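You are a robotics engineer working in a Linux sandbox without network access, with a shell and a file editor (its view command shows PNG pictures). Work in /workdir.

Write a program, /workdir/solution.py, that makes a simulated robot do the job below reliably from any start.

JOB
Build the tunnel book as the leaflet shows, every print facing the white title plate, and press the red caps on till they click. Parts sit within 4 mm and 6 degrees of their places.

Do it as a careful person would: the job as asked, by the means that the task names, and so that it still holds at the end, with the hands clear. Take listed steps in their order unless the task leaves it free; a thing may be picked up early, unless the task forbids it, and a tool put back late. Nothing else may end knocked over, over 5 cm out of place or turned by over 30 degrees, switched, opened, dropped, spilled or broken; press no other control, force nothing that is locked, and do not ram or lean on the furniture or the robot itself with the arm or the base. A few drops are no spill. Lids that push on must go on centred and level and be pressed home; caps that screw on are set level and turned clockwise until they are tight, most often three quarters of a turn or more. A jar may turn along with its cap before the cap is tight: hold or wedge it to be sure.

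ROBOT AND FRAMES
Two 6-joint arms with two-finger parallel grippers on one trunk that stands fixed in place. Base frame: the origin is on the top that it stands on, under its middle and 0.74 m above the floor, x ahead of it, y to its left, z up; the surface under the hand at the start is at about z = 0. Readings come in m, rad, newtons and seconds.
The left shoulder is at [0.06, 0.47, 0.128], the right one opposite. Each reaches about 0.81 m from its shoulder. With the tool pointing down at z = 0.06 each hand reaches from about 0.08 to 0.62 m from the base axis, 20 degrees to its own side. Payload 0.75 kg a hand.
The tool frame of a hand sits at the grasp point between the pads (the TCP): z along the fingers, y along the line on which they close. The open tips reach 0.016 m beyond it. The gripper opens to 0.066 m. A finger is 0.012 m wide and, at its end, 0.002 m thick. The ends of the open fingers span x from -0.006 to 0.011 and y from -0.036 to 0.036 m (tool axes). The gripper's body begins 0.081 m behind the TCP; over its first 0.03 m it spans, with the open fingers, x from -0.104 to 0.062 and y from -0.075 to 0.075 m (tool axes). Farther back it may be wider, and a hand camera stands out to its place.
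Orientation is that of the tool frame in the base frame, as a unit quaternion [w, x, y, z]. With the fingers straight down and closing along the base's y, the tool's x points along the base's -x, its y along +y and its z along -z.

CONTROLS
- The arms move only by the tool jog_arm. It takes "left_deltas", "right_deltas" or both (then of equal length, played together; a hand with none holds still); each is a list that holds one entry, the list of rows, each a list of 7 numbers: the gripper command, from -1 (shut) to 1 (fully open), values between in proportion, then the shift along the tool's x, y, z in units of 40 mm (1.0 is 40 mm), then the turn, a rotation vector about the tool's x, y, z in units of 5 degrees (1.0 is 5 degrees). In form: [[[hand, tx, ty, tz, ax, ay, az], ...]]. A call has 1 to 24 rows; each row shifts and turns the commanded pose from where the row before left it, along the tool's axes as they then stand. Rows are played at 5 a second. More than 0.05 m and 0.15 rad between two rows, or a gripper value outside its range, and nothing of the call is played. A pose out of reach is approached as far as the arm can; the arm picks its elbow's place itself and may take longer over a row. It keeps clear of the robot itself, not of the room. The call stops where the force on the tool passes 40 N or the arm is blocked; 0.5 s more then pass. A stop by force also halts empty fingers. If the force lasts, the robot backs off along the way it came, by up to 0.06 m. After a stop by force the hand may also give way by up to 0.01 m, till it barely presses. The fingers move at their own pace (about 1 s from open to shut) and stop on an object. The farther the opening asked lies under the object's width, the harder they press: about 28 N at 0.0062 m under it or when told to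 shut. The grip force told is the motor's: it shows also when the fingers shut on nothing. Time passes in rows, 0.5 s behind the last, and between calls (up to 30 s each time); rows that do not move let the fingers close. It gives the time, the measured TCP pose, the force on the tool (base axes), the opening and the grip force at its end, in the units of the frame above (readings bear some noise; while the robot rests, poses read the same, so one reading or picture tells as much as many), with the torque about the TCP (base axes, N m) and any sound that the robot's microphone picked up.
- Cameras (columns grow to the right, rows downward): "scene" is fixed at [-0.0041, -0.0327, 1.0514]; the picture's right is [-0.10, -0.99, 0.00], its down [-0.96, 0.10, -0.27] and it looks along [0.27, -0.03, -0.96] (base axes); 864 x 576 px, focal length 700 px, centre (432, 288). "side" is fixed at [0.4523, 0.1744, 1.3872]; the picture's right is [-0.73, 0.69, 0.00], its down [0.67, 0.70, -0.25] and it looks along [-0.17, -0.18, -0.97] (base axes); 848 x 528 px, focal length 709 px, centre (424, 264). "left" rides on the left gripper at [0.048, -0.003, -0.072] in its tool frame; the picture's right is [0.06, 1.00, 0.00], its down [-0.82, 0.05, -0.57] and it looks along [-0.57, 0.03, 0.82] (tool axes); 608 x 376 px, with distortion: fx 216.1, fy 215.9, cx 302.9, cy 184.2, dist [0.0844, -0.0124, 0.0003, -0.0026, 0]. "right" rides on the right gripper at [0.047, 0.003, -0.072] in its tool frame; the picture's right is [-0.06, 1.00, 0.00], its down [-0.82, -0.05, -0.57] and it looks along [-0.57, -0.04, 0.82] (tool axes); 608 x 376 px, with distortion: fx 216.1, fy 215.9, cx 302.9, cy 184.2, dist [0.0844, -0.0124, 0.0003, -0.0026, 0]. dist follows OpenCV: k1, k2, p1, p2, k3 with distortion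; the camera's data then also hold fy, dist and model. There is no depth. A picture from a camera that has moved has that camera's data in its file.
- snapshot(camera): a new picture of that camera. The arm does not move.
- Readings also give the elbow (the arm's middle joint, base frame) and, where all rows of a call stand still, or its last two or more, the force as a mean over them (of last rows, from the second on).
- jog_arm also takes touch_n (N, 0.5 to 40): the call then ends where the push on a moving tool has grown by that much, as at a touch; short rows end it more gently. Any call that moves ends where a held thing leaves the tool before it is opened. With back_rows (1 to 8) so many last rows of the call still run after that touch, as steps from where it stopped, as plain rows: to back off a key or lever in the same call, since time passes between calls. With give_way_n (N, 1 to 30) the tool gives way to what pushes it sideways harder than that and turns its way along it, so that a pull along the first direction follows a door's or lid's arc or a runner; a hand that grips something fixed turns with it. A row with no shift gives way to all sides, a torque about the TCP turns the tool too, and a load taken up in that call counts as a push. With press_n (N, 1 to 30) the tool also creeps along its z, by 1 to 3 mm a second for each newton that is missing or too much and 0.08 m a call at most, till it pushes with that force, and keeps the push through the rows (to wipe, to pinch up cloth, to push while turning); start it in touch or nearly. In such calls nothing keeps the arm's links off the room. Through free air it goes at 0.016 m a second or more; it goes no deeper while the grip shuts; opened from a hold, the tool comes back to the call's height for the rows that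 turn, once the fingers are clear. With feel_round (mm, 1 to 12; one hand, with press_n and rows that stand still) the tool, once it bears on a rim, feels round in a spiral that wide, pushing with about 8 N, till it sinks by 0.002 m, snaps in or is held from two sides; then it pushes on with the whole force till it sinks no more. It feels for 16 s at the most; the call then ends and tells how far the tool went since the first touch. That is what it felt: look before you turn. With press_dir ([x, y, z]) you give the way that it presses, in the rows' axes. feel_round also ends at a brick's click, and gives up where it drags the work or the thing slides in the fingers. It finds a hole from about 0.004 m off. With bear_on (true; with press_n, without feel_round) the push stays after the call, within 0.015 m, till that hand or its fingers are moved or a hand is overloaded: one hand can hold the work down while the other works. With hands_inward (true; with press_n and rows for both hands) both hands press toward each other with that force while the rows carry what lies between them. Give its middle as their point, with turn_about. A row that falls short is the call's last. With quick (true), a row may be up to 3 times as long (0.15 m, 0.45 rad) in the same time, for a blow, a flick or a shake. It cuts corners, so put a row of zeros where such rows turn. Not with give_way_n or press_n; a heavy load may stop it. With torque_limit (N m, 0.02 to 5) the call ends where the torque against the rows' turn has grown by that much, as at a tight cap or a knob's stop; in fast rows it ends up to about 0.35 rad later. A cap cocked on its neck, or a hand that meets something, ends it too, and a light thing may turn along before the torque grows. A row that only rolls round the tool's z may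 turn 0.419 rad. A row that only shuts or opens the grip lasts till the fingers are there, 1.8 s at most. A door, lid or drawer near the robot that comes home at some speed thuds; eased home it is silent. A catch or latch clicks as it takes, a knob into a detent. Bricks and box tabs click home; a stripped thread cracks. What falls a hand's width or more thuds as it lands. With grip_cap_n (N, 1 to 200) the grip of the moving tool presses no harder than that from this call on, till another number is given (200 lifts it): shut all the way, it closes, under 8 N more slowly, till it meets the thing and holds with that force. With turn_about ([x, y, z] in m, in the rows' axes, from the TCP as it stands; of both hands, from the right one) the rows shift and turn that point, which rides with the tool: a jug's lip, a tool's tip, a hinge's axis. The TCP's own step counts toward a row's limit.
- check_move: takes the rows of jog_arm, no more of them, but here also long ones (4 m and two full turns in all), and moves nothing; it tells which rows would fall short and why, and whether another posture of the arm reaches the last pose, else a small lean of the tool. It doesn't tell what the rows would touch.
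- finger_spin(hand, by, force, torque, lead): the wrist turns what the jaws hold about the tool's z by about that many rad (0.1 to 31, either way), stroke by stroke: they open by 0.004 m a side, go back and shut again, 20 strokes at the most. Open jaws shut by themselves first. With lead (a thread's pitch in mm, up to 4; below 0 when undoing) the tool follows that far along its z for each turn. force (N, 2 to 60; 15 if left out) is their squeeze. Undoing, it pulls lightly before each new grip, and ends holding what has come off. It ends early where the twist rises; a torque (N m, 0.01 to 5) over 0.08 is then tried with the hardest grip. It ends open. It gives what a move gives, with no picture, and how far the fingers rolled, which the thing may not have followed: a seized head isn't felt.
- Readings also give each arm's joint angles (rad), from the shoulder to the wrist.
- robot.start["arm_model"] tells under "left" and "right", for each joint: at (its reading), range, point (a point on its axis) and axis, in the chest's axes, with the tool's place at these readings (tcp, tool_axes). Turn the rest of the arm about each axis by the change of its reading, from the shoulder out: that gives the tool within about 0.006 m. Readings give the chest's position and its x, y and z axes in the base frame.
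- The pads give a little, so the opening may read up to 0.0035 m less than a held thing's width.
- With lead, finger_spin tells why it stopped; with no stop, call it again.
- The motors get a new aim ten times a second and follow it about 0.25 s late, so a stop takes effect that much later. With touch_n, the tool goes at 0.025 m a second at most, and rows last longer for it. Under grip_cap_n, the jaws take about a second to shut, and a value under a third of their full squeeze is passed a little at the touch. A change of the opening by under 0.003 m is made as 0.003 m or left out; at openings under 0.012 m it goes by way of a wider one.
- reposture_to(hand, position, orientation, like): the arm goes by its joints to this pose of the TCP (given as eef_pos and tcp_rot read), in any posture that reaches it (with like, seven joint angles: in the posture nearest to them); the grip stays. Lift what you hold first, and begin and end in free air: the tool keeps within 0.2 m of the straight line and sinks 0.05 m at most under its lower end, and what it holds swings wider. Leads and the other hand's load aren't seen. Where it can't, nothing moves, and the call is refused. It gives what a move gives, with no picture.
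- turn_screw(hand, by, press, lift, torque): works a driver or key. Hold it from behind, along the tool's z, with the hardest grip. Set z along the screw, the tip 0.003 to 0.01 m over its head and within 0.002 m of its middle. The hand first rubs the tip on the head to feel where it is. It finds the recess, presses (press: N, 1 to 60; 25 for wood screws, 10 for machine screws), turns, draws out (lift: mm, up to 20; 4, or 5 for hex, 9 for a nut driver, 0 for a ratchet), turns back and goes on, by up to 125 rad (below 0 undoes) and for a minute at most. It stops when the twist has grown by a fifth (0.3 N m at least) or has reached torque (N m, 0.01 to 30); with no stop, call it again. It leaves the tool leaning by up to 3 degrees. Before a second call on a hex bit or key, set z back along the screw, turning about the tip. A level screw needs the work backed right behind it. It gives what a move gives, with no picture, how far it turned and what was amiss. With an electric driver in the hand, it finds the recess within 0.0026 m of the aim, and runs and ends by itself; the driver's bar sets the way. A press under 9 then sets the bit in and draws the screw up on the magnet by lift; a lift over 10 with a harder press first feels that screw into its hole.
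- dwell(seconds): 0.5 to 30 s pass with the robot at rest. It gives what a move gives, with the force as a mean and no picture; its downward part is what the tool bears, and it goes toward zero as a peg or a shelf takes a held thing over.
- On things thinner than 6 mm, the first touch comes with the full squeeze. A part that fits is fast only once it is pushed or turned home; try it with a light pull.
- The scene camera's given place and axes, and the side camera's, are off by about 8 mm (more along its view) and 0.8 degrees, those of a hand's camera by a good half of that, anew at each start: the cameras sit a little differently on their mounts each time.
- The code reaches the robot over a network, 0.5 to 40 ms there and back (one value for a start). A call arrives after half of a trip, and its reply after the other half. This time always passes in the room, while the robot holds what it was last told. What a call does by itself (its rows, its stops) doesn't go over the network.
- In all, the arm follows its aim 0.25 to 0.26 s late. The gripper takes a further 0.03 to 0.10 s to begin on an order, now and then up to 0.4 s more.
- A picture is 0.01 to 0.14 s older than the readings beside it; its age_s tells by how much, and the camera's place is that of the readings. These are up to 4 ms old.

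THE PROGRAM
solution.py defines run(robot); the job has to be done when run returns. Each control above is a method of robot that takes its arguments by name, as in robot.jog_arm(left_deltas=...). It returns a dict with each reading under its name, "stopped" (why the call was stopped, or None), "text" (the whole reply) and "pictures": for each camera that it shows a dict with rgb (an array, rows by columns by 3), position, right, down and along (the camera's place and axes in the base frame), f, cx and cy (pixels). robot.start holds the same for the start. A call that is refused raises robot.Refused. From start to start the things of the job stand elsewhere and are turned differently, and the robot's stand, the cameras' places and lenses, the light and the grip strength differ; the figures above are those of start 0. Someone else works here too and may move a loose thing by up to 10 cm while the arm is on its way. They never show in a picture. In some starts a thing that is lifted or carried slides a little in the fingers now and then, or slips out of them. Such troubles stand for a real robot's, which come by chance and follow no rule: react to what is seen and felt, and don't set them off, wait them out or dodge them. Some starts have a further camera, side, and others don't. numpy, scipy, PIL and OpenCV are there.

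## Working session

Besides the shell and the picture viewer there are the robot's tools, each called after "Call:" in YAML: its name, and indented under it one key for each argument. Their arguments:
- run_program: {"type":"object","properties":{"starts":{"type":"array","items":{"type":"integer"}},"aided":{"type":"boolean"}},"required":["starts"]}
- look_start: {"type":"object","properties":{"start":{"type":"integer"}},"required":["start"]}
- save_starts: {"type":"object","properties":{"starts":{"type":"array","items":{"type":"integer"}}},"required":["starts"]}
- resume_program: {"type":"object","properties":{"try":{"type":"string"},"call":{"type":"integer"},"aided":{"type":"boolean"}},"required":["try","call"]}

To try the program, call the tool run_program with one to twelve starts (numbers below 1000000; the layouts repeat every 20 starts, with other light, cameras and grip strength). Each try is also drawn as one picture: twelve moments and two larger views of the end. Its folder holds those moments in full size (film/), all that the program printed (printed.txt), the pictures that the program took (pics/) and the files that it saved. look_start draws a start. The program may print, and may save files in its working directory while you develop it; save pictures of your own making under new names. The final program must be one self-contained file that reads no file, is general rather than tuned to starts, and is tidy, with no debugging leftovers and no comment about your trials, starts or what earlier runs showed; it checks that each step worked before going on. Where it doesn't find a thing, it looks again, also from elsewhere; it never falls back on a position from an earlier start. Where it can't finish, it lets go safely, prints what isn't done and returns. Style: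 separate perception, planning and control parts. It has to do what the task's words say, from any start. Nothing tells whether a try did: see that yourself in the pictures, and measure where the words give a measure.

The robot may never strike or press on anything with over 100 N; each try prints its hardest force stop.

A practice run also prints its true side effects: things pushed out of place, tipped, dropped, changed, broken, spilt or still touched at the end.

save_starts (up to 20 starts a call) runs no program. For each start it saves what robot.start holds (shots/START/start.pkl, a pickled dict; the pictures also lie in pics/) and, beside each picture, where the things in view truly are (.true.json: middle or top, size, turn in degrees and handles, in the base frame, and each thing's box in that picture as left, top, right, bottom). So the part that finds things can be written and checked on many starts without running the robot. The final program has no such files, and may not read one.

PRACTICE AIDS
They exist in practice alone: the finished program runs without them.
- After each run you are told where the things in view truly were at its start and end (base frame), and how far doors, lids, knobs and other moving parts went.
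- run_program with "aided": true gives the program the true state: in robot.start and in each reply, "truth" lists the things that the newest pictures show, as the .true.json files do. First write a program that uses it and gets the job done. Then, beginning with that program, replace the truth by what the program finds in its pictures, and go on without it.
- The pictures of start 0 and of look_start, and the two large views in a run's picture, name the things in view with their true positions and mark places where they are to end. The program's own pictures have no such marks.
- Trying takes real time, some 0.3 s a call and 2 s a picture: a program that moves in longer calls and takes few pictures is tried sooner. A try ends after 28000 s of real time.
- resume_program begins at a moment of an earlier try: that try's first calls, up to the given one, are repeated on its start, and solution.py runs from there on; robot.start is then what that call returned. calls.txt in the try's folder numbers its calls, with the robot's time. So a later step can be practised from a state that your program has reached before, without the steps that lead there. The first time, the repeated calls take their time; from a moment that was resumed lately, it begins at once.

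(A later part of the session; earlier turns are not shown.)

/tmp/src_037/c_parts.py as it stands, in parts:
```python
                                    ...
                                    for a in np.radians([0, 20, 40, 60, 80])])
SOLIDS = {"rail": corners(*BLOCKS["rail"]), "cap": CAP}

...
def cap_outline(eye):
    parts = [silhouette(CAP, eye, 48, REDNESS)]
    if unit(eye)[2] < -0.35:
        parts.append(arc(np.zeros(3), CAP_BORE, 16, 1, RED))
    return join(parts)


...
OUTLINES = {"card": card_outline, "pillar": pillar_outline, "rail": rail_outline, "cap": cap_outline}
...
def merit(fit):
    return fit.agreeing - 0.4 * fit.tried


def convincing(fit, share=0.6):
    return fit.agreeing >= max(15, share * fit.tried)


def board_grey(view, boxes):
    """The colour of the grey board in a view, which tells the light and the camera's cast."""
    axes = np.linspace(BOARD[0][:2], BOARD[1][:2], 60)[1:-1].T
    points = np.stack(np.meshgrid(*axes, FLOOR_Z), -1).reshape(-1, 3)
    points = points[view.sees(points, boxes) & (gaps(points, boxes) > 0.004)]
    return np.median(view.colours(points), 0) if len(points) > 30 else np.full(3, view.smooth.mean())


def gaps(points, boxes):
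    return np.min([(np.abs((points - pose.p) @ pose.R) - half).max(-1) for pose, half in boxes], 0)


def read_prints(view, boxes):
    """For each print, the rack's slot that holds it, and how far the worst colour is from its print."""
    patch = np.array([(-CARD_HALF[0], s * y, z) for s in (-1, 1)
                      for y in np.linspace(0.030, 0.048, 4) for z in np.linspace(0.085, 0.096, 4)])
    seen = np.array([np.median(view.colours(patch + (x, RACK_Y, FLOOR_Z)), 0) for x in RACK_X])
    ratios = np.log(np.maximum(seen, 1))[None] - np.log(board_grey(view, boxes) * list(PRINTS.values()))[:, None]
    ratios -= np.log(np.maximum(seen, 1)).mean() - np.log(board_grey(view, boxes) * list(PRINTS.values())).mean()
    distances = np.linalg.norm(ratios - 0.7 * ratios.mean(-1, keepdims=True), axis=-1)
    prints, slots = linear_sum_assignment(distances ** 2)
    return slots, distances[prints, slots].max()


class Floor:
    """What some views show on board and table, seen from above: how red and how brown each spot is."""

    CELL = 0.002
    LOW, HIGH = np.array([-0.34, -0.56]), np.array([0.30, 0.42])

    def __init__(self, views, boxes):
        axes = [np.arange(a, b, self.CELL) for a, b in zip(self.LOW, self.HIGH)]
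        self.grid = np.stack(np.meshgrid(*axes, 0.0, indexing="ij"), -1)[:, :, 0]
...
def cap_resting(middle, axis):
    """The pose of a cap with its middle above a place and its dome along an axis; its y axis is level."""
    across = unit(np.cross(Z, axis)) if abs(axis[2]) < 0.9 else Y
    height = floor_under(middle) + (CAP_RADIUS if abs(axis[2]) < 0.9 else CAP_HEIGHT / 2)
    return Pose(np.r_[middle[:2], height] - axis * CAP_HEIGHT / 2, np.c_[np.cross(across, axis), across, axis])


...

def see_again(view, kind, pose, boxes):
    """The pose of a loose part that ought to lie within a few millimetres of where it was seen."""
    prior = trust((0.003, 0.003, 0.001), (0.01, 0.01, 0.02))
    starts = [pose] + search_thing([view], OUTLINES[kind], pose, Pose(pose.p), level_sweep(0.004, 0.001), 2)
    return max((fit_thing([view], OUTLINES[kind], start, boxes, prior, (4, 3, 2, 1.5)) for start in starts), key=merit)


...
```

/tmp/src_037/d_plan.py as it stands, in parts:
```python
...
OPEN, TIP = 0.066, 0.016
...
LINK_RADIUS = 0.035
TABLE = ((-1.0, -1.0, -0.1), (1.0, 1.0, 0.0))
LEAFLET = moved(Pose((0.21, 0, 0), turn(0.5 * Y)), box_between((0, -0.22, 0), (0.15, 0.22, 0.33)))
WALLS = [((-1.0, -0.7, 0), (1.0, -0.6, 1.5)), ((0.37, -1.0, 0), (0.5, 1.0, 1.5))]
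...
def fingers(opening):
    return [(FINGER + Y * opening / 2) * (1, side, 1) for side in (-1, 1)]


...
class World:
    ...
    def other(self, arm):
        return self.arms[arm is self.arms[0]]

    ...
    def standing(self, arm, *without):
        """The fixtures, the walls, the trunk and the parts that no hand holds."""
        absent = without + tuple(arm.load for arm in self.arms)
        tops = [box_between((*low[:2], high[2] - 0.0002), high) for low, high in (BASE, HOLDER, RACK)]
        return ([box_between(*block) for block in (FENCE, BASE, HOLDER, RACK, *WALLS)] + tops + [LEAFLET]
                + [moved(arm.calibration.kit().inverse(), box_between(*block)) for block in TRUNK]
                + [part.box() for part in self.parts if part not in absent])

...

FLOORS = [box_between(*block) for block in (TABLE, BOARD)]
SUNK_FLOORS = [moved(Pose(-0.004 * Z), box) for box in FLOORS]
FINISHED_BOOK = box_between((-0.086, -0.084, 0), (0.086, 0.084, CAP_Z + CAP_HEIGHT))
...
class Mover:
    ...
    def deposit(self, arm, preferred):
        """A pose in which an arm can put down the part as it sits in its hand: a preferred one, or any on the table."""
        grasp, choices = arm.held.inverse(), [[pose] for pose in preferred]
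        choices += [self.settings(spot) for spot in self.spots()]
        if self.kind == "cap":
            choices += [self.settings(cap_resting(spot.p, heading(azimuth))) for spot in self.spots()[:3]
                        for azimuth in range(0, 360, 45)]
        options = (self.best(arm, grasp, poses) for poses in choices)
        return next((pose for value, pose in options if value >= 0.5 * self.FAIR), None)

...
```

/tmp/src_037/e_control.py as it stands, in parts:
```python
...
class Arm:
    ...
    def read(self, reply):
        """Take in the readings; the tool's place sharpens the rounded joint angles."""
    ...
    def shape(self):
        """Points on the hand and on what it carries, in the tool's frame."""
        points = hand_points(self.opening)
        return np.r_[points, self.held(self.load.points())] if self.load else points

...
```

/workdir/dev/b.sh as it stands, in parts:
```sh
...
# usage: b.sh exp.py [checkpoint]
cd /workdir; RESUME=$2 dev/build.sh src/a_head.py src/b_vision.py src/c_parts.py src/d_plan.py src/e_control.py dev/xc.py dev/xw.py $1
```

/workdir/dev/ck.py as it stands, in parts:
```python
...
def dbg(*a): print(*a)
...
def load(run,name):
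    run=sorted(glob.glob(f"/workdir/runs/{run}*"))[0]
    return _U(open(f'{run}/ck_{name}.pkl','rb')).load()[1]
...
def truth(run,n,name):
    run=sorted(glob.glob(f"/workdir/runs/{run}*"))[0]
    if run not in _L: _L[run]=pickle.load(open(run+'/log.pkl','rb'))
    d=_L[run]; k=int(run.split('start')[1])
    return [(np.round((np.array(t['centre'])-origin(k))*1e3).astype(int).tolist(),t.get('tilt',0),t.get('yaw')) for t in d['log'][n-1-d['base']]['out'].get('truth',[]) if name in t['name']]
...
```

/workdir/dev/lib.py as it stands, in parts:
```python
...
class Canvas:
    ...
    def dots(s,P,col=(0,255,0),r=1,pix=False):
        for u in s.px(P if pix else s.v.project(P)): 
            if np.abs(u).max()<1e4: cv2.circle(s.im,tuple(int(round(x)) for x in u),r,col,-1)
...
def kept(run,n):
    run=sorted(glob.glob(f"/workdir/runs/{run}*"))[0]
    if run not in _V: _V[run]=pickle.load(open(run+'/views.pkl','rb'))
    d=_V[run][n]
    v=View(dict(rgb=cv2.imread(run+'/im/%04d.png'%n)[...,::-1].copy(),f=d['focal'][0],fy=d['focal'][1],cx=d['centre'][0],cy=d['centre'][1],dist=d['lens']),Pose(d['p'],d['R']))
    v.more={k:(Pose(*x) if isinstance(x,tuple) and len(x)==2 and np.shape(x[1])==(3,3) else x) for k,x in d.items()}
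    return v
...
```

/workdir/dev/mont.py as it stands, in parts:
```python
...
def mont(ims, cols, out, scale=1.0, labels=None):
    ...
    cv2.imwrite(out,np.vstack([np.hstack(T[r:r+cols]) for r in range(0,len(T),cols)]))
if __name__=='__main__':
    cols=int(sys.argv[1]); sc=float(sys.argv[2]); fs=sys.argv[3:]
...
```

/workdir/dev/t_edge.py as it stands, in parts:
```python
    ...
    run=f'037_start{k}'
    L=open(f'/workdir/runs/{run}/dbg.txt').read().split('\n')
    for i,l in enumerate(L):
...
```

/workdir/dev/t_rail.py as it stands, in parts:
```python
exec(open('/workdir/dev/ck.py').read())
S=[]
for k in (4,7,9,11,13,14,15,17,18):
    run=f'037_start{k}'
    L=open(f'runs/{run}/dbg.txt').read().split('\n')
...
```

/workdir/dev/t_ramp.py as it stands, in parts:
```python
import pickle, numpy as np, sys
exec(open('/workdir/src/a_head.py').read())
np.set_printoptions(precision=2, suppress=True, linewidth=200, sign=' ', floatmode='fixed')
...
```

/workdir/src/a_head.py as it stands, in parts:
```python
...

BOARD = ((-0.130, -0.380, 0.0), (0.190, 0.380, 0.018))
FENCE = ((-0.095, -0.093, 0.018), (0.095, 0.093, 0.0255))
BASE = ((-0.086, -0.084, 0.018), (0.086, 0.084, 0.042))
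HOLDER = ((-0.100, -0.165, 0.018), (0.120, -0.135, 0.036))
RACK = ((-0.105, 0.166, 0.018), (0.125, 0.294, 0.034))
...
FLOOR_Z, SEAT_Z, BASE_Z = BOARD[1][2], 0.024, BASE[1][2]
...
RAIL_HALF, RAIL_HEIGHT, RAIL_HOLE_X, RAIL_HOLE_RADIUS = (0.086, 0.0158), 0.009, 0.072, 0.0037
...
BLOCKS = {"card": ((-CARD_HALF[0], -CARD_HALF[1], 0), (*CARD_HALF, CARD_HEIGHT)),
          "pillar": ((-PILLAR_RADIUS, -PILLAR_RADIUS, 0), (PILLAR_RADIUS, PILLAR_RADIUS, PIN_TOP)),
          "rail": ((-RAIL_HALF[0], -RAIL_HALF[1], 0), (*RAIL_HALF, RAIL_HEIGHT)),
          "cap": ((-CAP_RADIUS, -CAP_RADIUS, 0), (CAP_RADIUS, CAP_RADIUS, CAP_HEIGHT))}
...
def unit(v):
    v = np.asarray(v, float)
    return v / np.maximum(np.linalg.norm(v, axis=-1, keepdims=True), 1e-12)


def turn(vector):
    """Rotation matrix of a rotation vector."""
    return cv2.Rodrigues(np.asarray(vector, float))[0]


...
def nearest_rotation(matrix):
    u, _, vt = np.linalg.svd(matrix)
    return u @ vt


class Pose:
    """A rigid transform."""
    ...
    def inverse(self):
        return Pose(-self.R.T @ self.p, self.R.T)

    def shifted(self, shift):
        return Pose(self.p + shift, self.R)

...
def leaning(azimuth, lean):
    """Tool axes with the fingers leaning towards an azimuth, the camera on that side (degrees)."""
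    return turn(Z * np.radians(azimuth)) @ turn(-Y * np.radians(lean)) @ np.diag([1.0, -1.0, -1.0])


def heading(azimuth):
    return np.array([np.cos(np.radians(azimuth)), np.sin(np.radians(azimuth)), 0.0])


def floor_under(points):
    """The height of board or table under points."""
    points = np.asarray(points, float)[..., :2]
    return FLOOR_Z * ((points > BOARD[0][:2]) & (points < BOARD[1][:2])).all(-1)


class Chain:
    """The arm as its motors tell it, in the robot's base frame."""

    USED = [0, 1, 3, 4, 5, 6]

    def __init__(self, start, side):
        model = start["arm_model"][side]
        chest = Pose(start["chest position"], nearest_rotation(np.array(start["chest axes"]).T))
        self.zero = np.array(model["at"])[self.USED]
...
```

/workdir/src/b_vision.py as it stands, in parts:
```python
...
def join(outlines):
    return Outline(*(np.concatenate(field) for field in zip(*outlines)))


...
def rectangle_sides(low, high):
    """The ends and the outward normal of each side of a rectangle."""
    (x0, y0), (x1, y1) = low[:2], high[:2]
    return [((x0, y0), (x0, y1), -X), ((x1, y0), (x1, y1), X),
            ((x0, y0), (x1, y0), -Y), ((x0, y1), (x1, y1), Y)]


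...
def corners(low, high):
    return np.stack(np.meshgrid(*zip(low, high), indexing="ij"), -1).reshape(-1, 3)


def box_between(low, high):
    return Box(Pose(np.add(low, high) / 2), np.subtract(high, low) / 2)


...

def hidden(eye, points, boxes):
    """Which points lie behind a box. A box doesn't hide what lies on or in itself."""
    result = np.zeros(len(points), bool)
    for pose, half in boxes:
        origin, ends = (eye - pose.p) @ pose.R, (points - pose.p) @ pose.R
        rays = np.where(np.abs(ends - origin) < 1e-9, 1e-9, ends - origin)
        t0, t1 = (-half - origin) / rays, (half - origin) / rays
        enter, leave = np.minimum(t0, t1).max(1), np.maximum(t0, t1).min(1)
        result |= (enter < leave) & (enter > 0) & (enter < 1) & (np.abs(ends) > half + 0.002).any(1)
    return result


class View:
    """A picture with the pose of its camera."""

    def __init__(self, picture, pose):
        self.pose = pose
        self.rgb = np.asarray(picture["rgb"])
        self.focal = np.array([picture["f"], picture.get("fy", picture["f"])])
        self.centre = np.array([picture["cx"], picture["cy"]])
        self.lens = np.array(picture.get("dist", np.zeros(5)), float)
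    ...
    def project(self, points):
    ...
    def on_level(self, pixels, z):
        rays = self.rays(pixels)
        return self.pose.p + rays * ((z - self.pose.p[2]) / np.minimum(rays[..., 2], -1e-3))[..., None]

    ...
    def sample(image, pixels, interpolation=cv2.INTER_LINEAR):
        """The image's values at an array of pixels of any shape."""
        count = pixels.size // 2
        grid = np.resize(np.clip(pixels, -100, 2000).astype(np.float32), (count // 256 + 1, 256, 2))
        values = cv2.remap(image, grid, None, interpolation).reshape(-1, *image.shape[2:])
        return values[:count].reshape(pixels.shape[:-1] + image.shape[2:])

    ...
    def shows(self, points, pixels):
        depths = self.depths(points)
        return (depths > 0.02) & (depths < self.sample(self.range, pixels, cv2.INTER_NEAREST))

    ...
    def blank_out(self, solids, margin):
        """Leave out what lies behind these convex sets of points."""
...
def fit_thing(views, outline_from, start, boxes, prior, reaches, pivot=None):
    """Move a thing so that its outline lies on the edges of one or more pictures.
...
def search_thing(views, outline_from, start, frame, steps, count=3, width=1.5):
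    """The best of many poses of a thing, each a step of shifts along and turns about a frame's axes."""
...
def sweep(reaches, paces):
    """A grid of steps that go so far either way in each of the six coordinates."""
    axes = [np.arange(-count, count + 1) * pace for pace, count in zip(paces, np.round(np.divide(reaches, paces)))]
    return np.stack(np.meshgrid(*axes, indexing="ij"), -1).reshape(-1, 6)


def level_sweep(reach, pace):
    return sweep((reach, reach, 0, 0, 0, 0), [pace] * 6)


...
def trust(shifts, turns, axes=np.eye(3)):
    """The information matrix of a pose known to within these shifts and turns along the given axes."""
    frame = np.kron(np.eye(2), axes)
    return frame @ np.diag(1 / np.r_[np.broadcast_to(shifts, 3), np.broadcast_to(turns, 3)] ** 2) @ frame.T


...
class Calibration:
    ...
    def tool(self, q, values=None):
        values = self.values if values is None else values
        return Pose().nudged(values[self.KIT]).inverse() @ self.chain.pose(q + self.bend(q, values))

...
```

View /workdir/v/a.png

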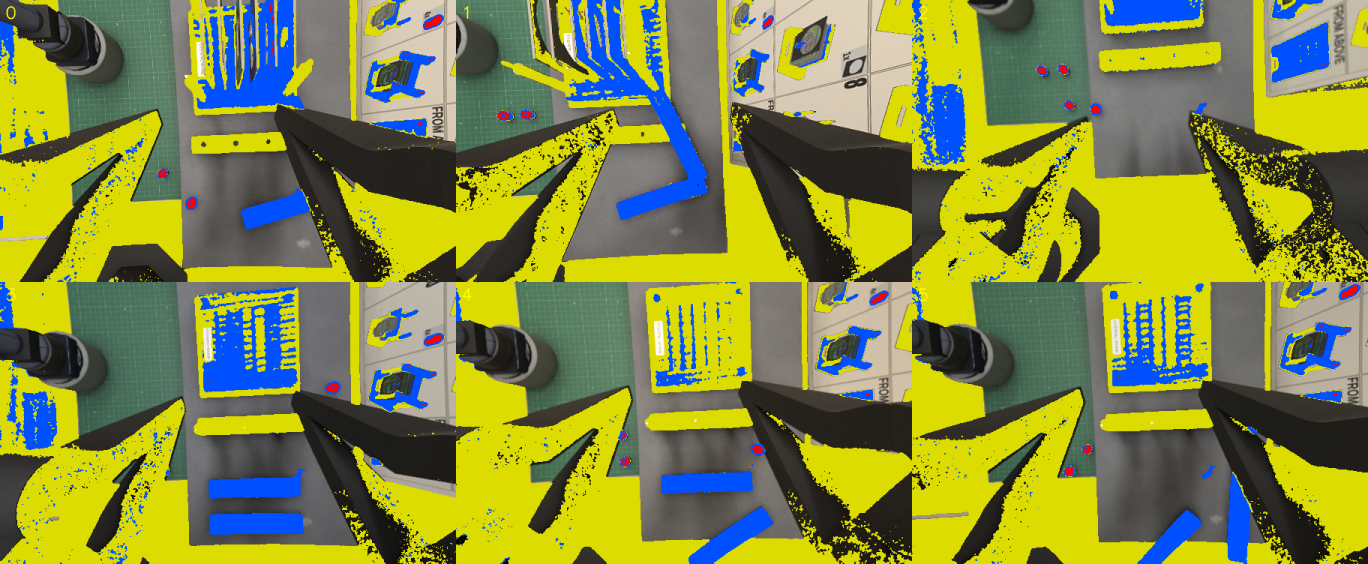

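```bash
cd /workdir && sed -n 290,305p src/b_vision.py && grep -n "Floor\b\|on_level\|gaps(" src/*.py dev/*.py | cut -c1-120; python3 - <<'E'
s=open('src/b_vision.py').read()
a=s.index('def hidden('); b=s.index('class View')
s=s[:a]+'''def entry(eye, rays, box):
    """At which multiple of each ray from the eye a box is entered; infinity for those that miss it."""
    origin, rays = (eye - box.pose.p) @ box.pose.R, rays @ box.pose.R
    rays = np.where(np.abs(rays) < 1e-9, 1e-9, rays)
    t0, t1 = (-box.half - origin) / rays, (box.half - origin) / rays
    enter, leave = np.minimum(t0, t1).max(-1), np.maximum(t0, t1).min(-1)
    return np.where((enter < leave) & (enter > 0), enter, np.inf)


def hidden(eye, points, boxes):
    """Which points lie behind a box. A box doesn't hide what lies on or in itself."""
    result = np.zeros(len(points), bool)
    for box in boxes:
        result |= (entry(eye, points - eye, box) < 1) & (gaps(points, [box]) > 0.002)
    return result


def gaps(points, boxes):
    """About how far each point lies outside the nearest box."""
    return np.min([(np.abs((points - pose.p) @ pose.R) - half).max(-1) for pose, half in boxes], 0)


'''+s[b:]
open('src/b_vision.py','w').write(s)

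s=open('src/c_parts.py').read()
a=s.index('def gaps('); b=s.index('def read_prints')
s=s[:a]+s[b:]
a=s.index('class Floor:'); b=s.index('def see_again')
s=s[:a]+'''def coloured(view, kind, boxes):
    """Which pixels of a view have the colour of a kind of part."""
    grey = board_grey(view, boxes)
    red, green, blue = np.moveaxis(view.smooth * grey.mean() / grey, -1, 0)
    tint, warmth = np.array([red + blue - 2 * green, red - green]) / (red + green + blue + 30)
    low, high = {"pillar": (-1, 0.01), "rail": (0.01, 0.22), "cap": (0.22, 2)}[kind]
    return ((tint > low) & (tint < high) & (warmth > 0.025)).astype(np.uint8)


class Traces:
    """Where some views show the colour of a kind of part, with nothing known to account for it."""

    LOW, HIGH = (-0.3, -0.55, 0.005), (0.26, 0.42, 0.15)

    def __init__(self, kind, known):
        self.kind, self.known, self.maps = kind, list(known), []
        self.block = box_between(*BLOCKS[kind])
        counts = np.ceil(self.block.half / 0.009).astype(int) + 1
        self.points = np.stack(np.meshgrid(*map(np.linspace, -self.block.half, self.block.half, counts)), -1).reshape(-1, 3)
        self.points *= {"pillar": (0.55, 0.55, 0.85), "rail": (0.97, 0.85, 0.8), "cap": 0.55}[kind]

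    def add(self, view, boxes):
        """Take in a view: each pixel speaks for or against the part, as far as the first thing that it shows."""
        mask = coloured(view, self.kind, boxes)
        size = int(5 * np.median(self.block.half) * view.focal[0] / view.pose.p[2])
        expanse = cv2.morphologyEx(mask, cv2.MORPH_OPEN, np.ones((size, size), np.uint8))
        rays = view.rays(np.moveaxis(np.indices(mask.shape)[::-1, 1::3, 1::3], 0, -1))
        first = np.min([entry(view.pose.p, rays, box) for box in boxes + FLOORS], 0) * (rays @ view.pose.R[:, 2])
        first = cv2.resize(np.minimum(first, 5).astype(np.float32), mask.shape[::-1], interpolation=cv2.INTER_NEAREST)
        evidence = cv2.GaussianBlur(2 * mask.astype(np.float32) - expanse - 1, (0, 0), 1)
        self.maps.append((view, evidence, np.minimum(view.range, first + 0.003)))
        self.account_for(*self.known)

    def account_for(self, *poses):
        """Strike out what parts at these poses explain."""
        for view, evidence, _ in self.maps:
            cover = np.ones_like(evidence)
            for solid in (pose(corners(*np.add(BLOCKS[self.kind], [[-0.003], [0.003]]))) for pose in poses):
                if view.depths(solid).min() > 0.01:
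                    cv2.fillConvexPoly(cover, cv2.convexHull(view.project(solid).astype(np.int32)), 0)
            np.minimum(evidence, cover, out=evidence)

    def scores(self, middles, rotations):
        """In how many views the part shows at each of many poses, less those that deny it; low and level poses count more."""
        points = np.einsum("nij,pj->npi", rotations, self.points) + middles[:, None]
        total = -1.5 * points[..., 2].max(1)
        for view, evidence, far in self.maps:
            pixels, depths = view.project(points), view.depths(points)
            shown = (depths > 0.02) & (depths < view.sample(far, pixels, cv2.INTER_NEAREST))
            total += (view.sample(evidence, pixels) * shown).mean(1)
        return total

    def refine(self, pose):
        """The best pose near a given one, with its score."""
        middle, rotation, chance = pose(self.block.pose.p), pose.R, np.random.default_rng(0)
        for scale in 0.85 ** np.arange(16):
            steps = np.r_[np.zeros((1, 6)), chance.normal(size=(300, 6)) * scale]
            middles, rotations = middle + 0.012 * steps[:, :3], Rotation.from_rotvec(0.2 * steps[:, 3:]).as_matrix() @ rotation
            scores = self.scores(middles, rotations)
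            middle, rotation = middles[scores.argmax()], rotations[scores.argmax()]
        return scores.max(), Pose(middle, rotation) @ self.block.pose.inverse()

    def find(self):
        """The rough pose that explains most, however the part lies; or None."""
        chance, middles = np.random.default_rng(0), [np.zeros((0, 3))]
        for view, evidence, far in self.maps:
            pixels = np.argwhere((evidence > 0.5) & (far > 0.11))[:, ::-1]
            if len(pixels):
                heights = self.LOW[2] + (self.HIGH[2] - self.LOW[2]) * chance.random(8000) ** 2
                pixels = chance.choice(pixels, len(heights))
                points = view.on_level(pixels, heights)
                middles.append(points[view.depths(points) < far[pixels[:, 1], pixels[:, 0]]])
        middles = np.concatenate(middles)
        middles = middles[((middles >= self.LOW) & (middles <= self.HIGH)).all(1)]
        if not len(middles):
            return None
        angles = chance.uniform(-1, 1, (len(middles), 2)) ** (1, 3) * (np.pi, np.pi / 2)
        angles[::2, 1] += np.pi / 2 * (self.kind == "pillar")
        rotations = Rotation.from_euler("ZY", angles).as_matrix()
        starts = [Pose(middles[k], rotations[k]) @ self.block.pose.inverse() for k in np.argsort(-self.scores(middles, rotations))[:5]]
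        score, pose = max(map(self.refine, starts), key=lambda found: found[0])
        return pose if score > 0.45 else None


def levels_near(place, reach):
    """The heights of table, board and fixtures within reach of a place."""
    return np.unique(level_under(place + reach * corners((-1, -1, 0), (1, 1, 0))))


def rail_rests(middle, along):
    """The ways a rail may rest at a place: flat, or tipped over an edge of the board."""
    axes = turn(Z * np.arctan2(along[1], along[0]))
    rests = [Pose((*middle[:2], z), axes) for z in levels_near(middle, 0.015)]
    for (a, _, normal) in rectangle_sides(*BOARD):
        hinge, level = Pose((*a, FLOOR_Z)), Pose((*middle[:2], FLOOR_Z), axes)
        beyond = (level(SOLIDS["rail"]) - hinge.p) @ normal
        if beyond.mean() > -0.008 and beyond.min() < 0.005:
            for scale in (0.8, 1.0, 1.25):
                tip = np.arcsin(min(0.7, scale * FLOOR_Z / beyond.max()))
                rests.append(Pose(hinge.p, turn(np.cross(Z, normal) * tip)) @ hinge.inverse() @ level)
    return rests


def round_part(kind, middle, axis):
    """The pose of a pillar or cap with its middle at a place and its top along an axis; its y axis is level."""
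    across = unit(np.cross(Z, axis)) if abs(axis[2]) < 0.999 else Y
    return Pose(middle - axis * BLOCKS[kind][1][2] / 2, nearest_rotation(np.c_[np.cross(across, axis), across, axis]))


def resting(kind, place, axis):
    """The pose of a pillar or cap that stands or lies on a place."""
    radius, _, height = BLOCKS[kind][1]
    return round_part(kind, place + Z * (radius if abs(axis[2]) < 0.9 else height / 2), axis)


def see_rail(view, rough, boxes):
    """The pose of a loose rail in a close view: resting in a plain way if that fits nearly as well as any other."""
    def best(starts, prior):
        steps = sweep((0.008, 0.008, 0, 0, 0, 0.08), [0.002] * 3 + [0.02] * 3)
        return max((fit_thing([view], rail_outline, start, boxes, trust(*prior, pose.R), (5, 3, 2, 1.5))
                    for pose in starts for start in search_thing([view], rail_outline, pose, pose, steps, 2, 2.5)), key=merit)

    middle, along = rough(Z * RAIL_HEIGHT / 2), rough.R[:, 0]
    across = unit(np.cross(Z, along))
    rolled = [Pose(middle, np.c_[along, across, np.cross(along, across)] @ turn(X * roll)) @ Pose(-Z * RAIL_HEIGHT / 2)
              for roll in np.radians(np.arange(-90, 91, 30))]
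    plain = best(rail_rests(middle, along), ((0.005, 0.005, 0.002), (0.06, 0.02, 0.1)))
    return plain if convincing(plain, 0.85) else max(plain, best(rolled, (0.01, 0.2)), key=lambda fit: merit(fit) + 5 * (fit is plain))


def see_round_part(view, kind, rough, boxes):
    """The pose of a loose pillar or cap in a close view: standing or lying if that fits nearly as well as leaning."""
    centre, outline_from = np.mean(BLOCKS[kind], 0), OUTLINES[kind]
    middle = rough(centre)
    sight = (middle - view.pose.p) / (middle - view.pose.p)[2]

    def best(starts, prior):
        steps = level_sweep(0.004, 0.001) if kind == "cap" else sweep((0.014, 0.014, 0, 0, 0, 0.06), [0.002] * 3 + [0.03] * 3)
        starts = [search_thing([view], outline_from, pose, Pose(pose(centre)), steps, 1, 2.5)[0] for pose in starts]
        return max((fit_thing([view], outline_from, start, boxes, trust(*prior), (4, 3, 2, 1.5), start(centre))
                    for start in starts), key=merit)

    if kind == "cap":
        flat = [heading(azimuth) for azimuth in range(0, 360, 30)]
        slanted = [unit(axis + rise * Z) for axis in flat for rise in (-1.2, -0.35, 0.35, 1.2)]
    else:
        slanted = [rough.R[:, 2], -rough.R[:, 2]]
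        flat = [unit(axis * (1, 1, 0)) for axis in slanted]
    rests = [resting(kind, np.r_[middle[:2], z], axis) for z in levels_near(middle, 0.008) for axis in [Z, -Z] + flat]
    plain = best([rest.shifted(sight * (1, 1, 0) * (rest(centre) - middle)[2]) for rest in rests],
                 ((0.003, 0.003, 0.0007), (0.01, 0.01, 0.3)))
    fit = plain if convincing(plain, 0.85) else max(plain, best([round_part(kind, middle, axis) for axis in slanted], (0.003, 0.2)),
                                                    key=lambda fit: merit(fit) + 6 * (fit is plain))
    return fit._replace(pose=round_part(kind, fit.pose(centre), fit.pose.R[:, 2]))


'''+s[b:]
open('src/c_parts.py','w').write(s)

s=open('src/a_head.py').read()
a=s.index('def floor_under'); b=s.index('class Chain')
s=s[:a]+'''def level_under(points):
    """The height of the table, the board or a fixture under points."""
    points = np.asarray(points, float)[..., :2]
    return np.max([high[2] * ((points > low[:2]) & (points < high[:2])).all(-1) for low, high in (BOARD, BASE, HOLDER, RACK)], 0)


'''+s[b:]
s=s.replace("BOARD = (","TABLE = ((-1.0, -1.0, -0.1), (1.0, 1.0, 0.0))\nBOARD = (",1)
open('src/a_head.py','w').write(s)
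s=open('src/d_plan.py').read()
s=s.replace("TABLE = ((-1.0, -1.0, -0.1), (1.0, 1.0, 0.0))\n","").replace("FLOORS = [box_between(*block) for block in (TABLE, BOARD)]\nSUNK","SUNK")
s=s.replace("cap_resting(spot.p,","resting(self.kind, spot.p,")
open('src/d_plan.py','w').write(s)
s=open('src/c_parts.py').read()
s=s.replace('SOLIDS = {"rail"','FLOORS = [box_between(*block) for block in (TABLE, BOARD)]\nSOLIDS = {"rail"')
open('src/c_parts.py','w').write(s)
E
cat > dev/t_find.py <<'E'
exec(open('/workdir/dev/ck.py').read())
from multiprocessing import Pool
def job(a):
    run,ck,lo,hi=a
    b=load(run,ck); w=b.world
    L=open(f'/workdir/runs/{run}/dbg.txt').read().split('\n')
    if lo is None: lo=[int(l[1:].split()[0]) for l in L if 'STEP 5 ' in l][0]; hi=[int(l[1:].split()[0]) for l in L if 'STEP 6 ' in l][0]
    num=lambda key:[n for n in (int(l[1:].split()[0]) for l in L if key in l) if lo<n<=hi]
    for arm in w.arms:
        if arm.load: w.parts.remove(arm.load); arm.load=None
    boxes=w.standing(b.right); out=[]; t0=time.time()
    for kind,cnt in (('rail',2),('cap',4)):
        known=[p.pose for p in w.parts if p.kind==kind]
        if len(known)==cnt: continue
        T=Traces(kind,known)
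        for n in num(' locate '): T.add(kept(run,n),boxes)
        mid=np.mean(BLOCKS[kind],0)
        for i in range(cnt-len(known)+1):
            P=T.find()
            if P is None: out.append('-'); break
            sc=T.refine(P)[0]
            t=min(truth(run,hi,kind),key=lambda t:np.linalg.norm(t[0]-P(mid)*1e3)); e=np.linalg.norm(t[0]-P(mid)*1e3)
            s=f'{kind[0]}{sc:.1f}/{e:.0f}'
            V=[v for v in (kept(run,n) for n in num('inspect '+kind)) if np.linalg.norm(v.more['part'](mid)-P(mid))<0.03]
            if V and e<30:
                T2=Traces(kind,known); T2.maps=list(T.maps); T2.add(V[0],boxes); Q=T2.refine(P)[1]
                f=see_rail(V[0],Q,boxes) if kind=='rail' else see_round_part(V[0],kind,Q,boxes)
                tilt=np.degrees(np.arccos(np.clip(f.pose.R[2,2],-1,1)))
                s+=f'>{np.linalg.norm(t[0]-Q(mid)*1e3):.0f}>{np.linalg.norm(t[0]-f.pose(mid)*1e3):.0f} {100*f.agreeing//f.tried}%'+(f' tilt {tilt:.0f}/{t[1]}' if tilt>2 or t[1]>2 else '')
                P=f.pose; known.append(P)
            elif e>30: s+=str(np.round(P(mid)*1e3))
            out.append(s); T.account_for(P)
    return f'{run[4:]} {time.time()-t0:.0f}s '+' | '.join(out)
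if __name__=='__main__':
    J=[(f'037_start{k}','5',None,None) for k in (4,7,9,10,11,12,13,14,15,16,17,18)]+[('037_start10','t436',436,456),('037_start4','t605',605,623),('037_start11','t557',557,565)]
    for r in Pool(4).map(job,J): print(r)
E
sed -i 's/{run}\*"))\[0\]/{run}*"),key=len)[0]/' dev/ck.py dev/lib.py; nproc; OMP_NUM_THREADS=1 python3 dev/t_find.py
```

```text
def scatter(spreads, count):
    """Random steps with these spreads in the six coordinates."""
    return np.random.default_rng(0).normal(size=(count, 6)) * spreads


def trust(shifts, turns, axes=np.eye(3)):
    """The information matrix of a pose known to within these shifts and turns along the given axes."""
    frame = np.kron(np.eye(2), axes)
    return frame @ np.diag(1 / np.r_[np.broadcast_to(shifts, 3), np.broadcast_to(turns, 3)] ** 2) @ frame.T


# --------------------------------------------------------------------------------------
# The kit's fixtures, and the calibration of an arm against them
# --------------------------------------------------------------------------------------

src/b_vision.py:137:    def on_level(self, pixels, z):
src/b_vision.py:327:    middle = view.on_level(view.centre, 0.033)
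src/c_parts.py:78:    points = points[view.sees(points, boxes) & (gaps(points, boxes) > 0.004)]
src/c_parts.py:82:def gaps(points, boxes):
src/c_parts.py:98:class Floor:
src/c_parts.py:109:        free = np.flatnonzero(gaps(points, boxes) > 0.002)
src/f_job.py:133:            floor = Floor(views, self.world.standing(self.right))
2
start4 18s r2.3/2>2>1 98% | r1.8/5>6>1 97% | - | c1.6/2>1>0 100% | c1.2/2>1>2 100% tilt 16/0 | c0.6/13>13>1 100% | -
start7 6s r1.9/3>1>1 97% | r1.8/2>2>1 94% | - | c0.8/6>3>1 100% | -
start9 5s r1.1/9>7>1 87% | - | c0.9/3>2>1 100% | c0.6/8>2>1 100% | -
start10 8s r1.7/1>1>1 90% | r0.8/82[  17. -283.   84.] | - | c1.2/2>1>1 100% | c0.8/6>2>1 100% | c0.7/1>1>1 100% | c0.8/6>1>1 100% | -
start11 8s r1.5/3>4>1 91% | r1.3/10>9>1 85% | - | c1.0/2>4>1 100% | c0.5/23>2>1 100% | c0.5/3>2>1 100% | c0.5/11>10>1 100% | -
start12 6s r1.6/3>3>1 92% | r1.2/7>7>1 98% tilt 35/35 | r0.5/206[-51. -84.  91.] | c1.2/1>2>1 100% | c1.1/3>2>1 95% tilt 90/90 | c0.6/12>2>1 89% | -
start13 6s r1.7/2>2>1 96% | r1.7/1>2>1 94% | - | c1.3/2>2>1 100% | c0.5/12>12>1 100% | -
start14 12s r3.0/2>2>1 90% tilt 13/13 | r1.8/9>10>1 93% | - | c1.2/2>1>1 100% | -
start15 7s r1.9/3>2>0 98% | r1.7/1>2>0 92% | r0.9/251[ 182. -123.  111.] | c1.0/3>2>1 100% | c0.7/5>3>1 100% | c0.5/28>2>0 100% | -
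start16 8s r1.7/1>1>1 99% | r1.5/1>1>1 93% | r0.5/286[ 232. -105.   24.] | c1.0/3>2>1 100% | c0.9/2>1>1 100% | c0.6/4>2>0 100% | -
start17 5s r1.6/3>3>1 88% tilt 12/13 | - | c0.6/1>2>1 100% | -
start18 5s r1.6/4>4>0 89% | r1.2/38[  33. -387.   20.] | - | c0.8/4>2>1 100% | c0.5/9>1>1 100% | -
start10 5s r1.5/128[ 32. -62.  74.] | r0.9/16>11>1 84% tilt 3/4
start4 6s r2.4/4 | r1.1/108[  3. -67.  44.]
start11 1s c0.6/8>3>0 95% tilt 90/87 | -
```

```bash
cd /workdir && python3 - <<'E'
s=open('dev/t_find.py').read()
s=s.replace("    boxes=w.standing","""    def kept(run,n,_k=globals()['kept']):
        v=_k(run,n); tool=v.pose@b.right.calibration.mount.inverse()
        sections = tool(np.reshape(fingers(OPEN), (2, -1, 10, 3)))
        v.blank_out([finger[k:k + 2].reshape(-1, 3) for finger in sections for k in range(11)], 2); return v
    boxes=w.standing""")
open('dev/t_find.py','w').write(s)
s=open('src/c_parts.py').read()
a=s.index("        rays = view.rays(np.moveaxis"); b=s.index("        self.account_for(*self.known)")
s=s[:a]+'''        rays = view.rays(np.moveaxis(np.indices(mask.shape)[::-1, 1::3, 1::3], 0, -1))
        hits = np.stack([np.min([entry(view.pose.p, rays, box) for box in group], 0) for group in (boxes, FLOORS)], -1)
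        hits = np.minimum(hits * (rays @ view.pose.R[:, 2:]), 5).astype(np.float32)
        thing, floor = cv2.split(cv2.resize(hits, mask.shape[::-1], interpolation=cv2.INTER_NEAREST))
        evidence = np.where(mask, (1 - expanse) * np.where(thing < floor, 0.4, 1), -1).astype(np.float32)
        self.maps.append((view, cv2.GaussianBlur(evidence, (0, 0), 1), np.minimum(view.range, np.minimum(thing, floor) + 0.003)))
'''+s[b:]
open('src/c_parts.py','w').write(s)
E
OMP_NUM_THREADS=1 python3 dev/t_find.py
```

```text
start4 20s r3.5/1>2>1 98% | r2.3/4>7>1 96% | - | c1.7/0>2>1 100% | c1.3/7>7>1 100% | c1.4/2>2>3 100% tilt 15/0 | c0.5/13>13>2 100% | -
start7 6s r1.9/2>2>1 96% | r1.7/2>2>1 93% | - | c0.7/5>3>1 100% | c0.8/6>3>1 100% | -
start9 6s r1.4/10>7>1 87% | r0.5/72[  69. -280.  -12.] | - | c0.9/1>0>1 100% | c0.7/5>2>1 100% | c0.6/24>1>1 100% | c0.5/11>11>1 100% | -
start10 9s r1.8/0>1>1 90% | r1.1/1>19>1 87% | - | c1.2/2>1>1 100% | c0.8/6>1>1 100% | c0.8/6>3>1 100% | c0.8/4>1>1 100% | -
start11 8s r1.7/2>2>1 91% | r1.5/9>6>1 85% | - | c1.0/2>4>1 100% | c0.8/6>2>1 100% | c0.5/4>1>1 100% | c0.6/7>1>1 100% | -
start12 6s r1.6/2>3>1 92% | r0.8/91[   4. -372.   84.] | r0.8/49[  78. -353.   57.] | c1.1/1>1>1 100% | c1.0/3>2>1 93% tilt 90/90 | c0.8/6>3>1 100% | c0.6/5>5>1 85% | -
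start13 6s r1.8/1>1>1 94% | r1.7/1>3>1 96% | - | c1.1/5>3>1 100% | -
start14 18s r2.8/3>5>1 89% tilt 13/13 | r2.7/1>1>1 93% | - | c2.2/2>1>1 100% | c1.2/1>1>1 95% tilt 15/0 | c0.7/10>2>1 100% | c0.6/6>6>0 100% | -
start15 7s r1.8/5>5>0 89% | r1.7/1>1>0 93% | - | c1.0/2>2>1 100% | c0.8/6>2>0 100% | c0.7/5>1>1 100% | c0.7/7>1>0 100% | -
start16 8s r1.9/2>2>1 99% | r1.7/3>2>1 94% | - | c1.0/2>2>1 100% | c1.0/2>0>1 100% | c0.6/5>1>0 100% | c0.5/3>5>1 100% | -
start17 8s r1.6/3>6>1 91% tilt 12/13 | r0.8/65[ 101. -331.   79.] | - | c0.8/6>2>1 100% | c0.8/5>3>1 100% | c0.6/2>2>1 100% | -
start18 7s r1.7/4>1>0 88% | r1.4/3>4>1 91% | - | c0.8/4>6>1 100% | c0.8/5>1>1 100% | c0.8/6>2>0 100% | -
start10 6s r1.9/6>6>1 83% tilt 3/4 | -
start4 5s r1.0/7 | -
start11 1s c0.5/11>4>0 95% tilt 90/87 | -
```

```bash
cd /workdir && python3 - <<'E'
s=open('src/c_parts.py').read()
s=s.replace("""np.where(thing < floor, 0.4, 1), -1).astype(np.float32)
        self.maps.append((view, cv2.GaussianBlur(evidence, (0, 0), 1), np.minimum(view.range, np.minimum(thing, floor) + 0.003)))""",
"""np.where(thing < floor, 0.5, 1), -np.minimum(away / 6, 1)).astype(np.float32)
        self.maps.append((view, evidence, np.minimum(view.range, np.minimum(thing, floor) + 0.003)))""")
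s=s.replace("""        evidence = np.where(mask,""","""        away = cv2.distanceTransform(1 - mask, cv2.DIST_L2, 3)
        evidence = np.where(mask,""")
a=s.index("    def scores("); b=s.index("    def refine(")
s=s[:a]+'''    def scores(self, middles, rotations, gravity=5):
        """In how many views the part shows at each of many poses, less those that deny it; low poses count more."""
        points = np.einsum("nij,pj->npi", rotations, self.points) + middles[:, None]
        heights = points[..., 2] - level_under(points)
        total = -gravity * (points[..., 2].max(1) + 10 * np.maximum(0, 0.002 - heights).mean(1))
        for view, evidence, far in self.maps:
            pixels, depths = view.project(points), view.depths(points)
            shown = (depths > 0.02) & (depths < view.sample(far, pixels, cv2.INTER_NEAREST))
            total += (view.sample(evidence, pixels) * shown).mean(1)
        return total

'''+s[b:]
s=s.replace("""        score, pose = max(map(self.refine, starts), key=lambda found: found[0])
        return pose if score > 0.45 else None""","""        _, pose = max(map(self.refine, starts), key=lambda found: found[0])
        return pose if self.scores(pose([self.block.pose.p]), pose.R[None], 0) > 0.35 else None""")
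open('src/c_parts.py','w').write(s)
E
OMP_NUM_THREADS=1 python3 dev/t_find.py
```

```text
start4 21s r3.6/2>2>1 98% | r2.2/2>6>1 96% | - | c2.8/5>5>1 100% | c2.6/1>1>1 100% | c2.4/3>2>3 100% tilt 15/0 | c1.7/3>2>2 100% | -
start7 9s r1.8/1>1>1 97% | r1.7/2>1>1 94% | - | c0.8/2>2>1 100% | c0.8/2>2>1 100% | -
start9 12s r1.3/1>1>1 89% | r0.4/6>8>0 98% | - | c1.7/1>1>1 100% | c1.1/5>4>1 100% | c0.8/1>2>1 100% | c0.7/23>3>1 100% | -
start10 12s r1.7/1>1>1 89% | r1.0/3>4>1 88% | - | c1.8/0>0>1 100% | c1.6/2>2>1 100% | c0.8/2>2>1 100% | c0.9/2>3>1 100% | -
start11 9s r1.7/1>1>1 90% | r1.4/2>2>1 85% | - | c1.7/2>2>1 100% | c1.4/6>1>1 100% | c1.5/5>2>1 100% | c0.8/2>2>1 100% | -
start12 10s r1.7/2>2>1 92% | r1.3/4>8>1 99% tilt 35/35 | - | c1.8/3>1>1 95% tilt 90/90 | c1.8/1>1>1 100% | c0.8/2>2>1 100% | c0.8/1>1>1 85% | -
start13 12s r1.7/3>1>1 93% | r1.6/3>2>1 96% | - | c1.5/3>1>1 100% | c1.4/4>4>1 100% | c1.1/3>1>2 100% | c0.5/17>1>1 100% | -
start14 23s r2.9/2>2>1 93% | r2.8/3>2>1 91% tilt 13/13 | - | c3.4/1>1>1 100% | c1.9/1>1>1 72% | c1.9/3>3>1 100% | c0.9/4>3>0 100% | -
start15 8s r1.8/1>2>0 95% | r1.7/1>1>0 92% | - | c1.8/1>1>1 100% | c1.6/1>1>1 100% | c0.8/1>1>0 100% | c0.8/0>0>0 100% | -
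start16 13s r1.8/1>2>1 99% | r1.7/1>1>1 93% | - | c1.8/1>1>1 100% | c1.8/0>1>1 100% | c1.2/2>3>1 100% | c0.8/1>0>0 100% | -
start17 14s r1.5/2>2>1 89% tilt 12/13 | r0.6/3>5>2 91% | - | c1.5/4>2>1 100% | c0.8/2>2>1 100% | c0.8/2>2>1 100% | c0.9/4>3>1 85% tilt 90/87 | -
start18 6s r1.7/1>2>0 89% | r1.3/2>2>1 91% | - | c1.7/1>1>1 100% | c0.9/2>2>1 100% | c0.8/1>1>0 100% | -
start10 7s r1.9/6>8>1 82% tilt 4/4 | -
start4 9s r0.9/28 | -
start11 2s c0.8/5>3>0 97% tilt 90/87 | -
```

```bash
cd /workdir && cat > /tmp/a.py <<'E'
exec(open('/workdir/dev/ck.py').read())
ims=[]
for k in (7,18,4,14):
    run=f'037_start{k}'; b=load(run,'5'); boxes=b.world.standing(b.right)
    L=open(f'/workdir/runs/{run}/dbg.txt').read().split('\n')
    lo=[int(l[1:].split()[0]) for l in L if 'STEP 5 ' in l][0]; hi=[int(l[1:].split()[0]) for l in L if 'STEP 6 ' in l][0]
    num=lambda key:[n for n in (int(l[1:].split()[0]) for l in L if key in l) if lo<n<=hi]
    T=Traces('cap',[])
    for n in num(' locate '):
        v=kept(run,n); tool=v.pose@b.right.calibration.mount.inverse()
        sections = tool(np.reshape(fingers(OPEN), (2, -1, 10, 3)))
        v.blank_out([finger[k:k + 2].reshape(-1, 3) for finger in sections for k in range(11)], 2); T.add(v,boxes)
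    for t in truth(run,hi,'cap'):
        p=np.array([t[0]])/1e3
        if k in (7,18): print(k,t[:2],T.scores(p,np.eye(3)[None],0),[(v.project(p)[0].astype(int).tolist(),float(v.sample(e,v.project(p))[0].round(1)),bool(v.depths(p)<v.sample(f,v.project(p)))) for v,e,f in T.maps])
        else:
            v=[v for v in (kept(run,n) for n in num('inspect cap')) if np.linalg.norm(v.more['part'].p-p)<0.03][0]
            f=see_round_part(v,'cap',Pose(p[0]-Z*0.0085),boxes); print(k,t[:2],f.pose.p*1e3,f.pose.R[:,2],f.agreeing,v.more['part'].p*1e3)
E
python3 /tmp/a.py
```

```text
7 ([-176, -240, 9], 0) [-0.8] [([213, 148], 0.800000011920929, True), ([219, 252], -1.0, True)]
7 ([-179, -218, 9], 180) [-0.78] [([210, 134], 1.0, True), ([217, 238], -1.0, True)]
7 ([146, -164, 27], 0) [0.72] [([435, 77], -0.10000000149011612, True), ([440, 194], -1.0, False)]
7 ([153, -89, 27], 0) [0.96] [([440, 19], -1.0, False), ([443, 140], -0.20000000298023224, True)]
18 ([-145, -175, 9], 0) [1.13] [([229, 105], 0.10000000149011612, True), ([235, 211], -0.10000000149011612, True)]
18 ([-185, -226, 9], 90) [-0.33] [([204, 140], 1.0, True), ([209, 247], -1.0, True)]
18 ([150, -184, 27], 0) [0.81] [([439, 92], -0.0, True), ([444, 211], -1.0, False)]
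18 ([161, -114, 27], 0) [0.8] [([447, 37], 0.5, True), ([450, 159], -0.5, False)]
4 ([-117, -240, 27], 0) [-116.33 -239.67   18.  ] [-0.  0.  1.] 48 [-116.33 -239.67   17.96]
4 ([-176, -226, 9], 0) [-174.99 -224.98   -0.13] [0. 0. 1.] 48 [-175.   -224.97   -0.18]
4 ([120, 43, 27], 0) [118.01  44.98  16.18] [ 0.18 -0.1   0.98] 48 [120.1   43.66  17.58]
4 ([168, 1, 27], 0) [168.29   0.8   18.12] [-0. -0.  1.] 48 [168.3    0.8   18.15]
14 ([-62, -242, 27], 0) [ -60.87 -241.65   18.46] [ 0. -0.  1.] 48 [ -60.88 -241.65   18.47]
14 ([-182, -171, 9], 0) [-181.32 -170.13    0.49] [ 0. -0.  1.] 48 [-181.33 -170.12    0.45]
14 ([183, -128, 27], 0) [ 181.05 -130.3    18.99] [0.17 0.21 0.96] 46 [ 189.93 -111.8     8.9 ]
14 ([130, -107, 27], 0) [ 130.06 -107.12   18.34] [-0.  0.  1.] 48 [ 130.06 -107.12   18.28]
```

```bash
cd /workdir && python3 - <<'E'
s=open('src/c_parts.py').read()
s=s.replace("""        self.maps.append((view, evidence, np.minimum(view.range, np.minimum(thing, floor) + 0.003)))""",
"""        past_fingers = cv2.erode(view.range, np.ones((1, 25), np.uint8))
        self.maps.append((view, evidence, np.minimum(past_fingers, np.minimum(thing, floor) + 0.003)))""")
open('src/c_parts.py','w').write(s)
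E
cat > /tmp/a.py <<'E'
exec(open('/workdir/dev/ck.py').read())
ims=[]
for k,p in ((4,(120,43,27)),(14,(183,-128,27)),(12,(136,-143,27))):
    run=f'037_start{k}'; b=load(run,'5'); boxes=b.world.standing(b.right); p=np.array(p)/1e3
    L=open(f'/workdir/runs/{run}/dbg.txt').read().split('\n')
    v=[v for v in (kept(run,int(l[1:].split()[0])) for l in L if 'inspect cap' in l) if np.linalg.norm(v.more['part'].p-p)<0.03][0]
    f=see_round_part(v,'cap',Pose(p-Z*0.0085),boxes); g=see_again(v,'cap',Pose(p-Z*0.009),boxes); print(g.agreeing,g.tried,(v.pose.p-p)*1e3)
    u=v.project(p).astype(int); c=Canvas(v,7,(u[0]-28,u[1]-24,u[0]+28,u[1]+24),0.8)
    for P,col in ((f.pose,(0,255,0)),(g.pose,(255,255,0))): c.dots(P(cap_outline(P.inverse()(v.pose.p)).points),col)
    ims.append(c.im)
mont(ims,3,'/workdir/v/a.png',1.0,range(3))
E
python3 /tmp/a.py
```

```text
33 48 [ 16.34 -22.65 121.65]
43 48 [ 7.96 15.95 94.61]
43 48 [ 16.63 -29.53 117.14]
```

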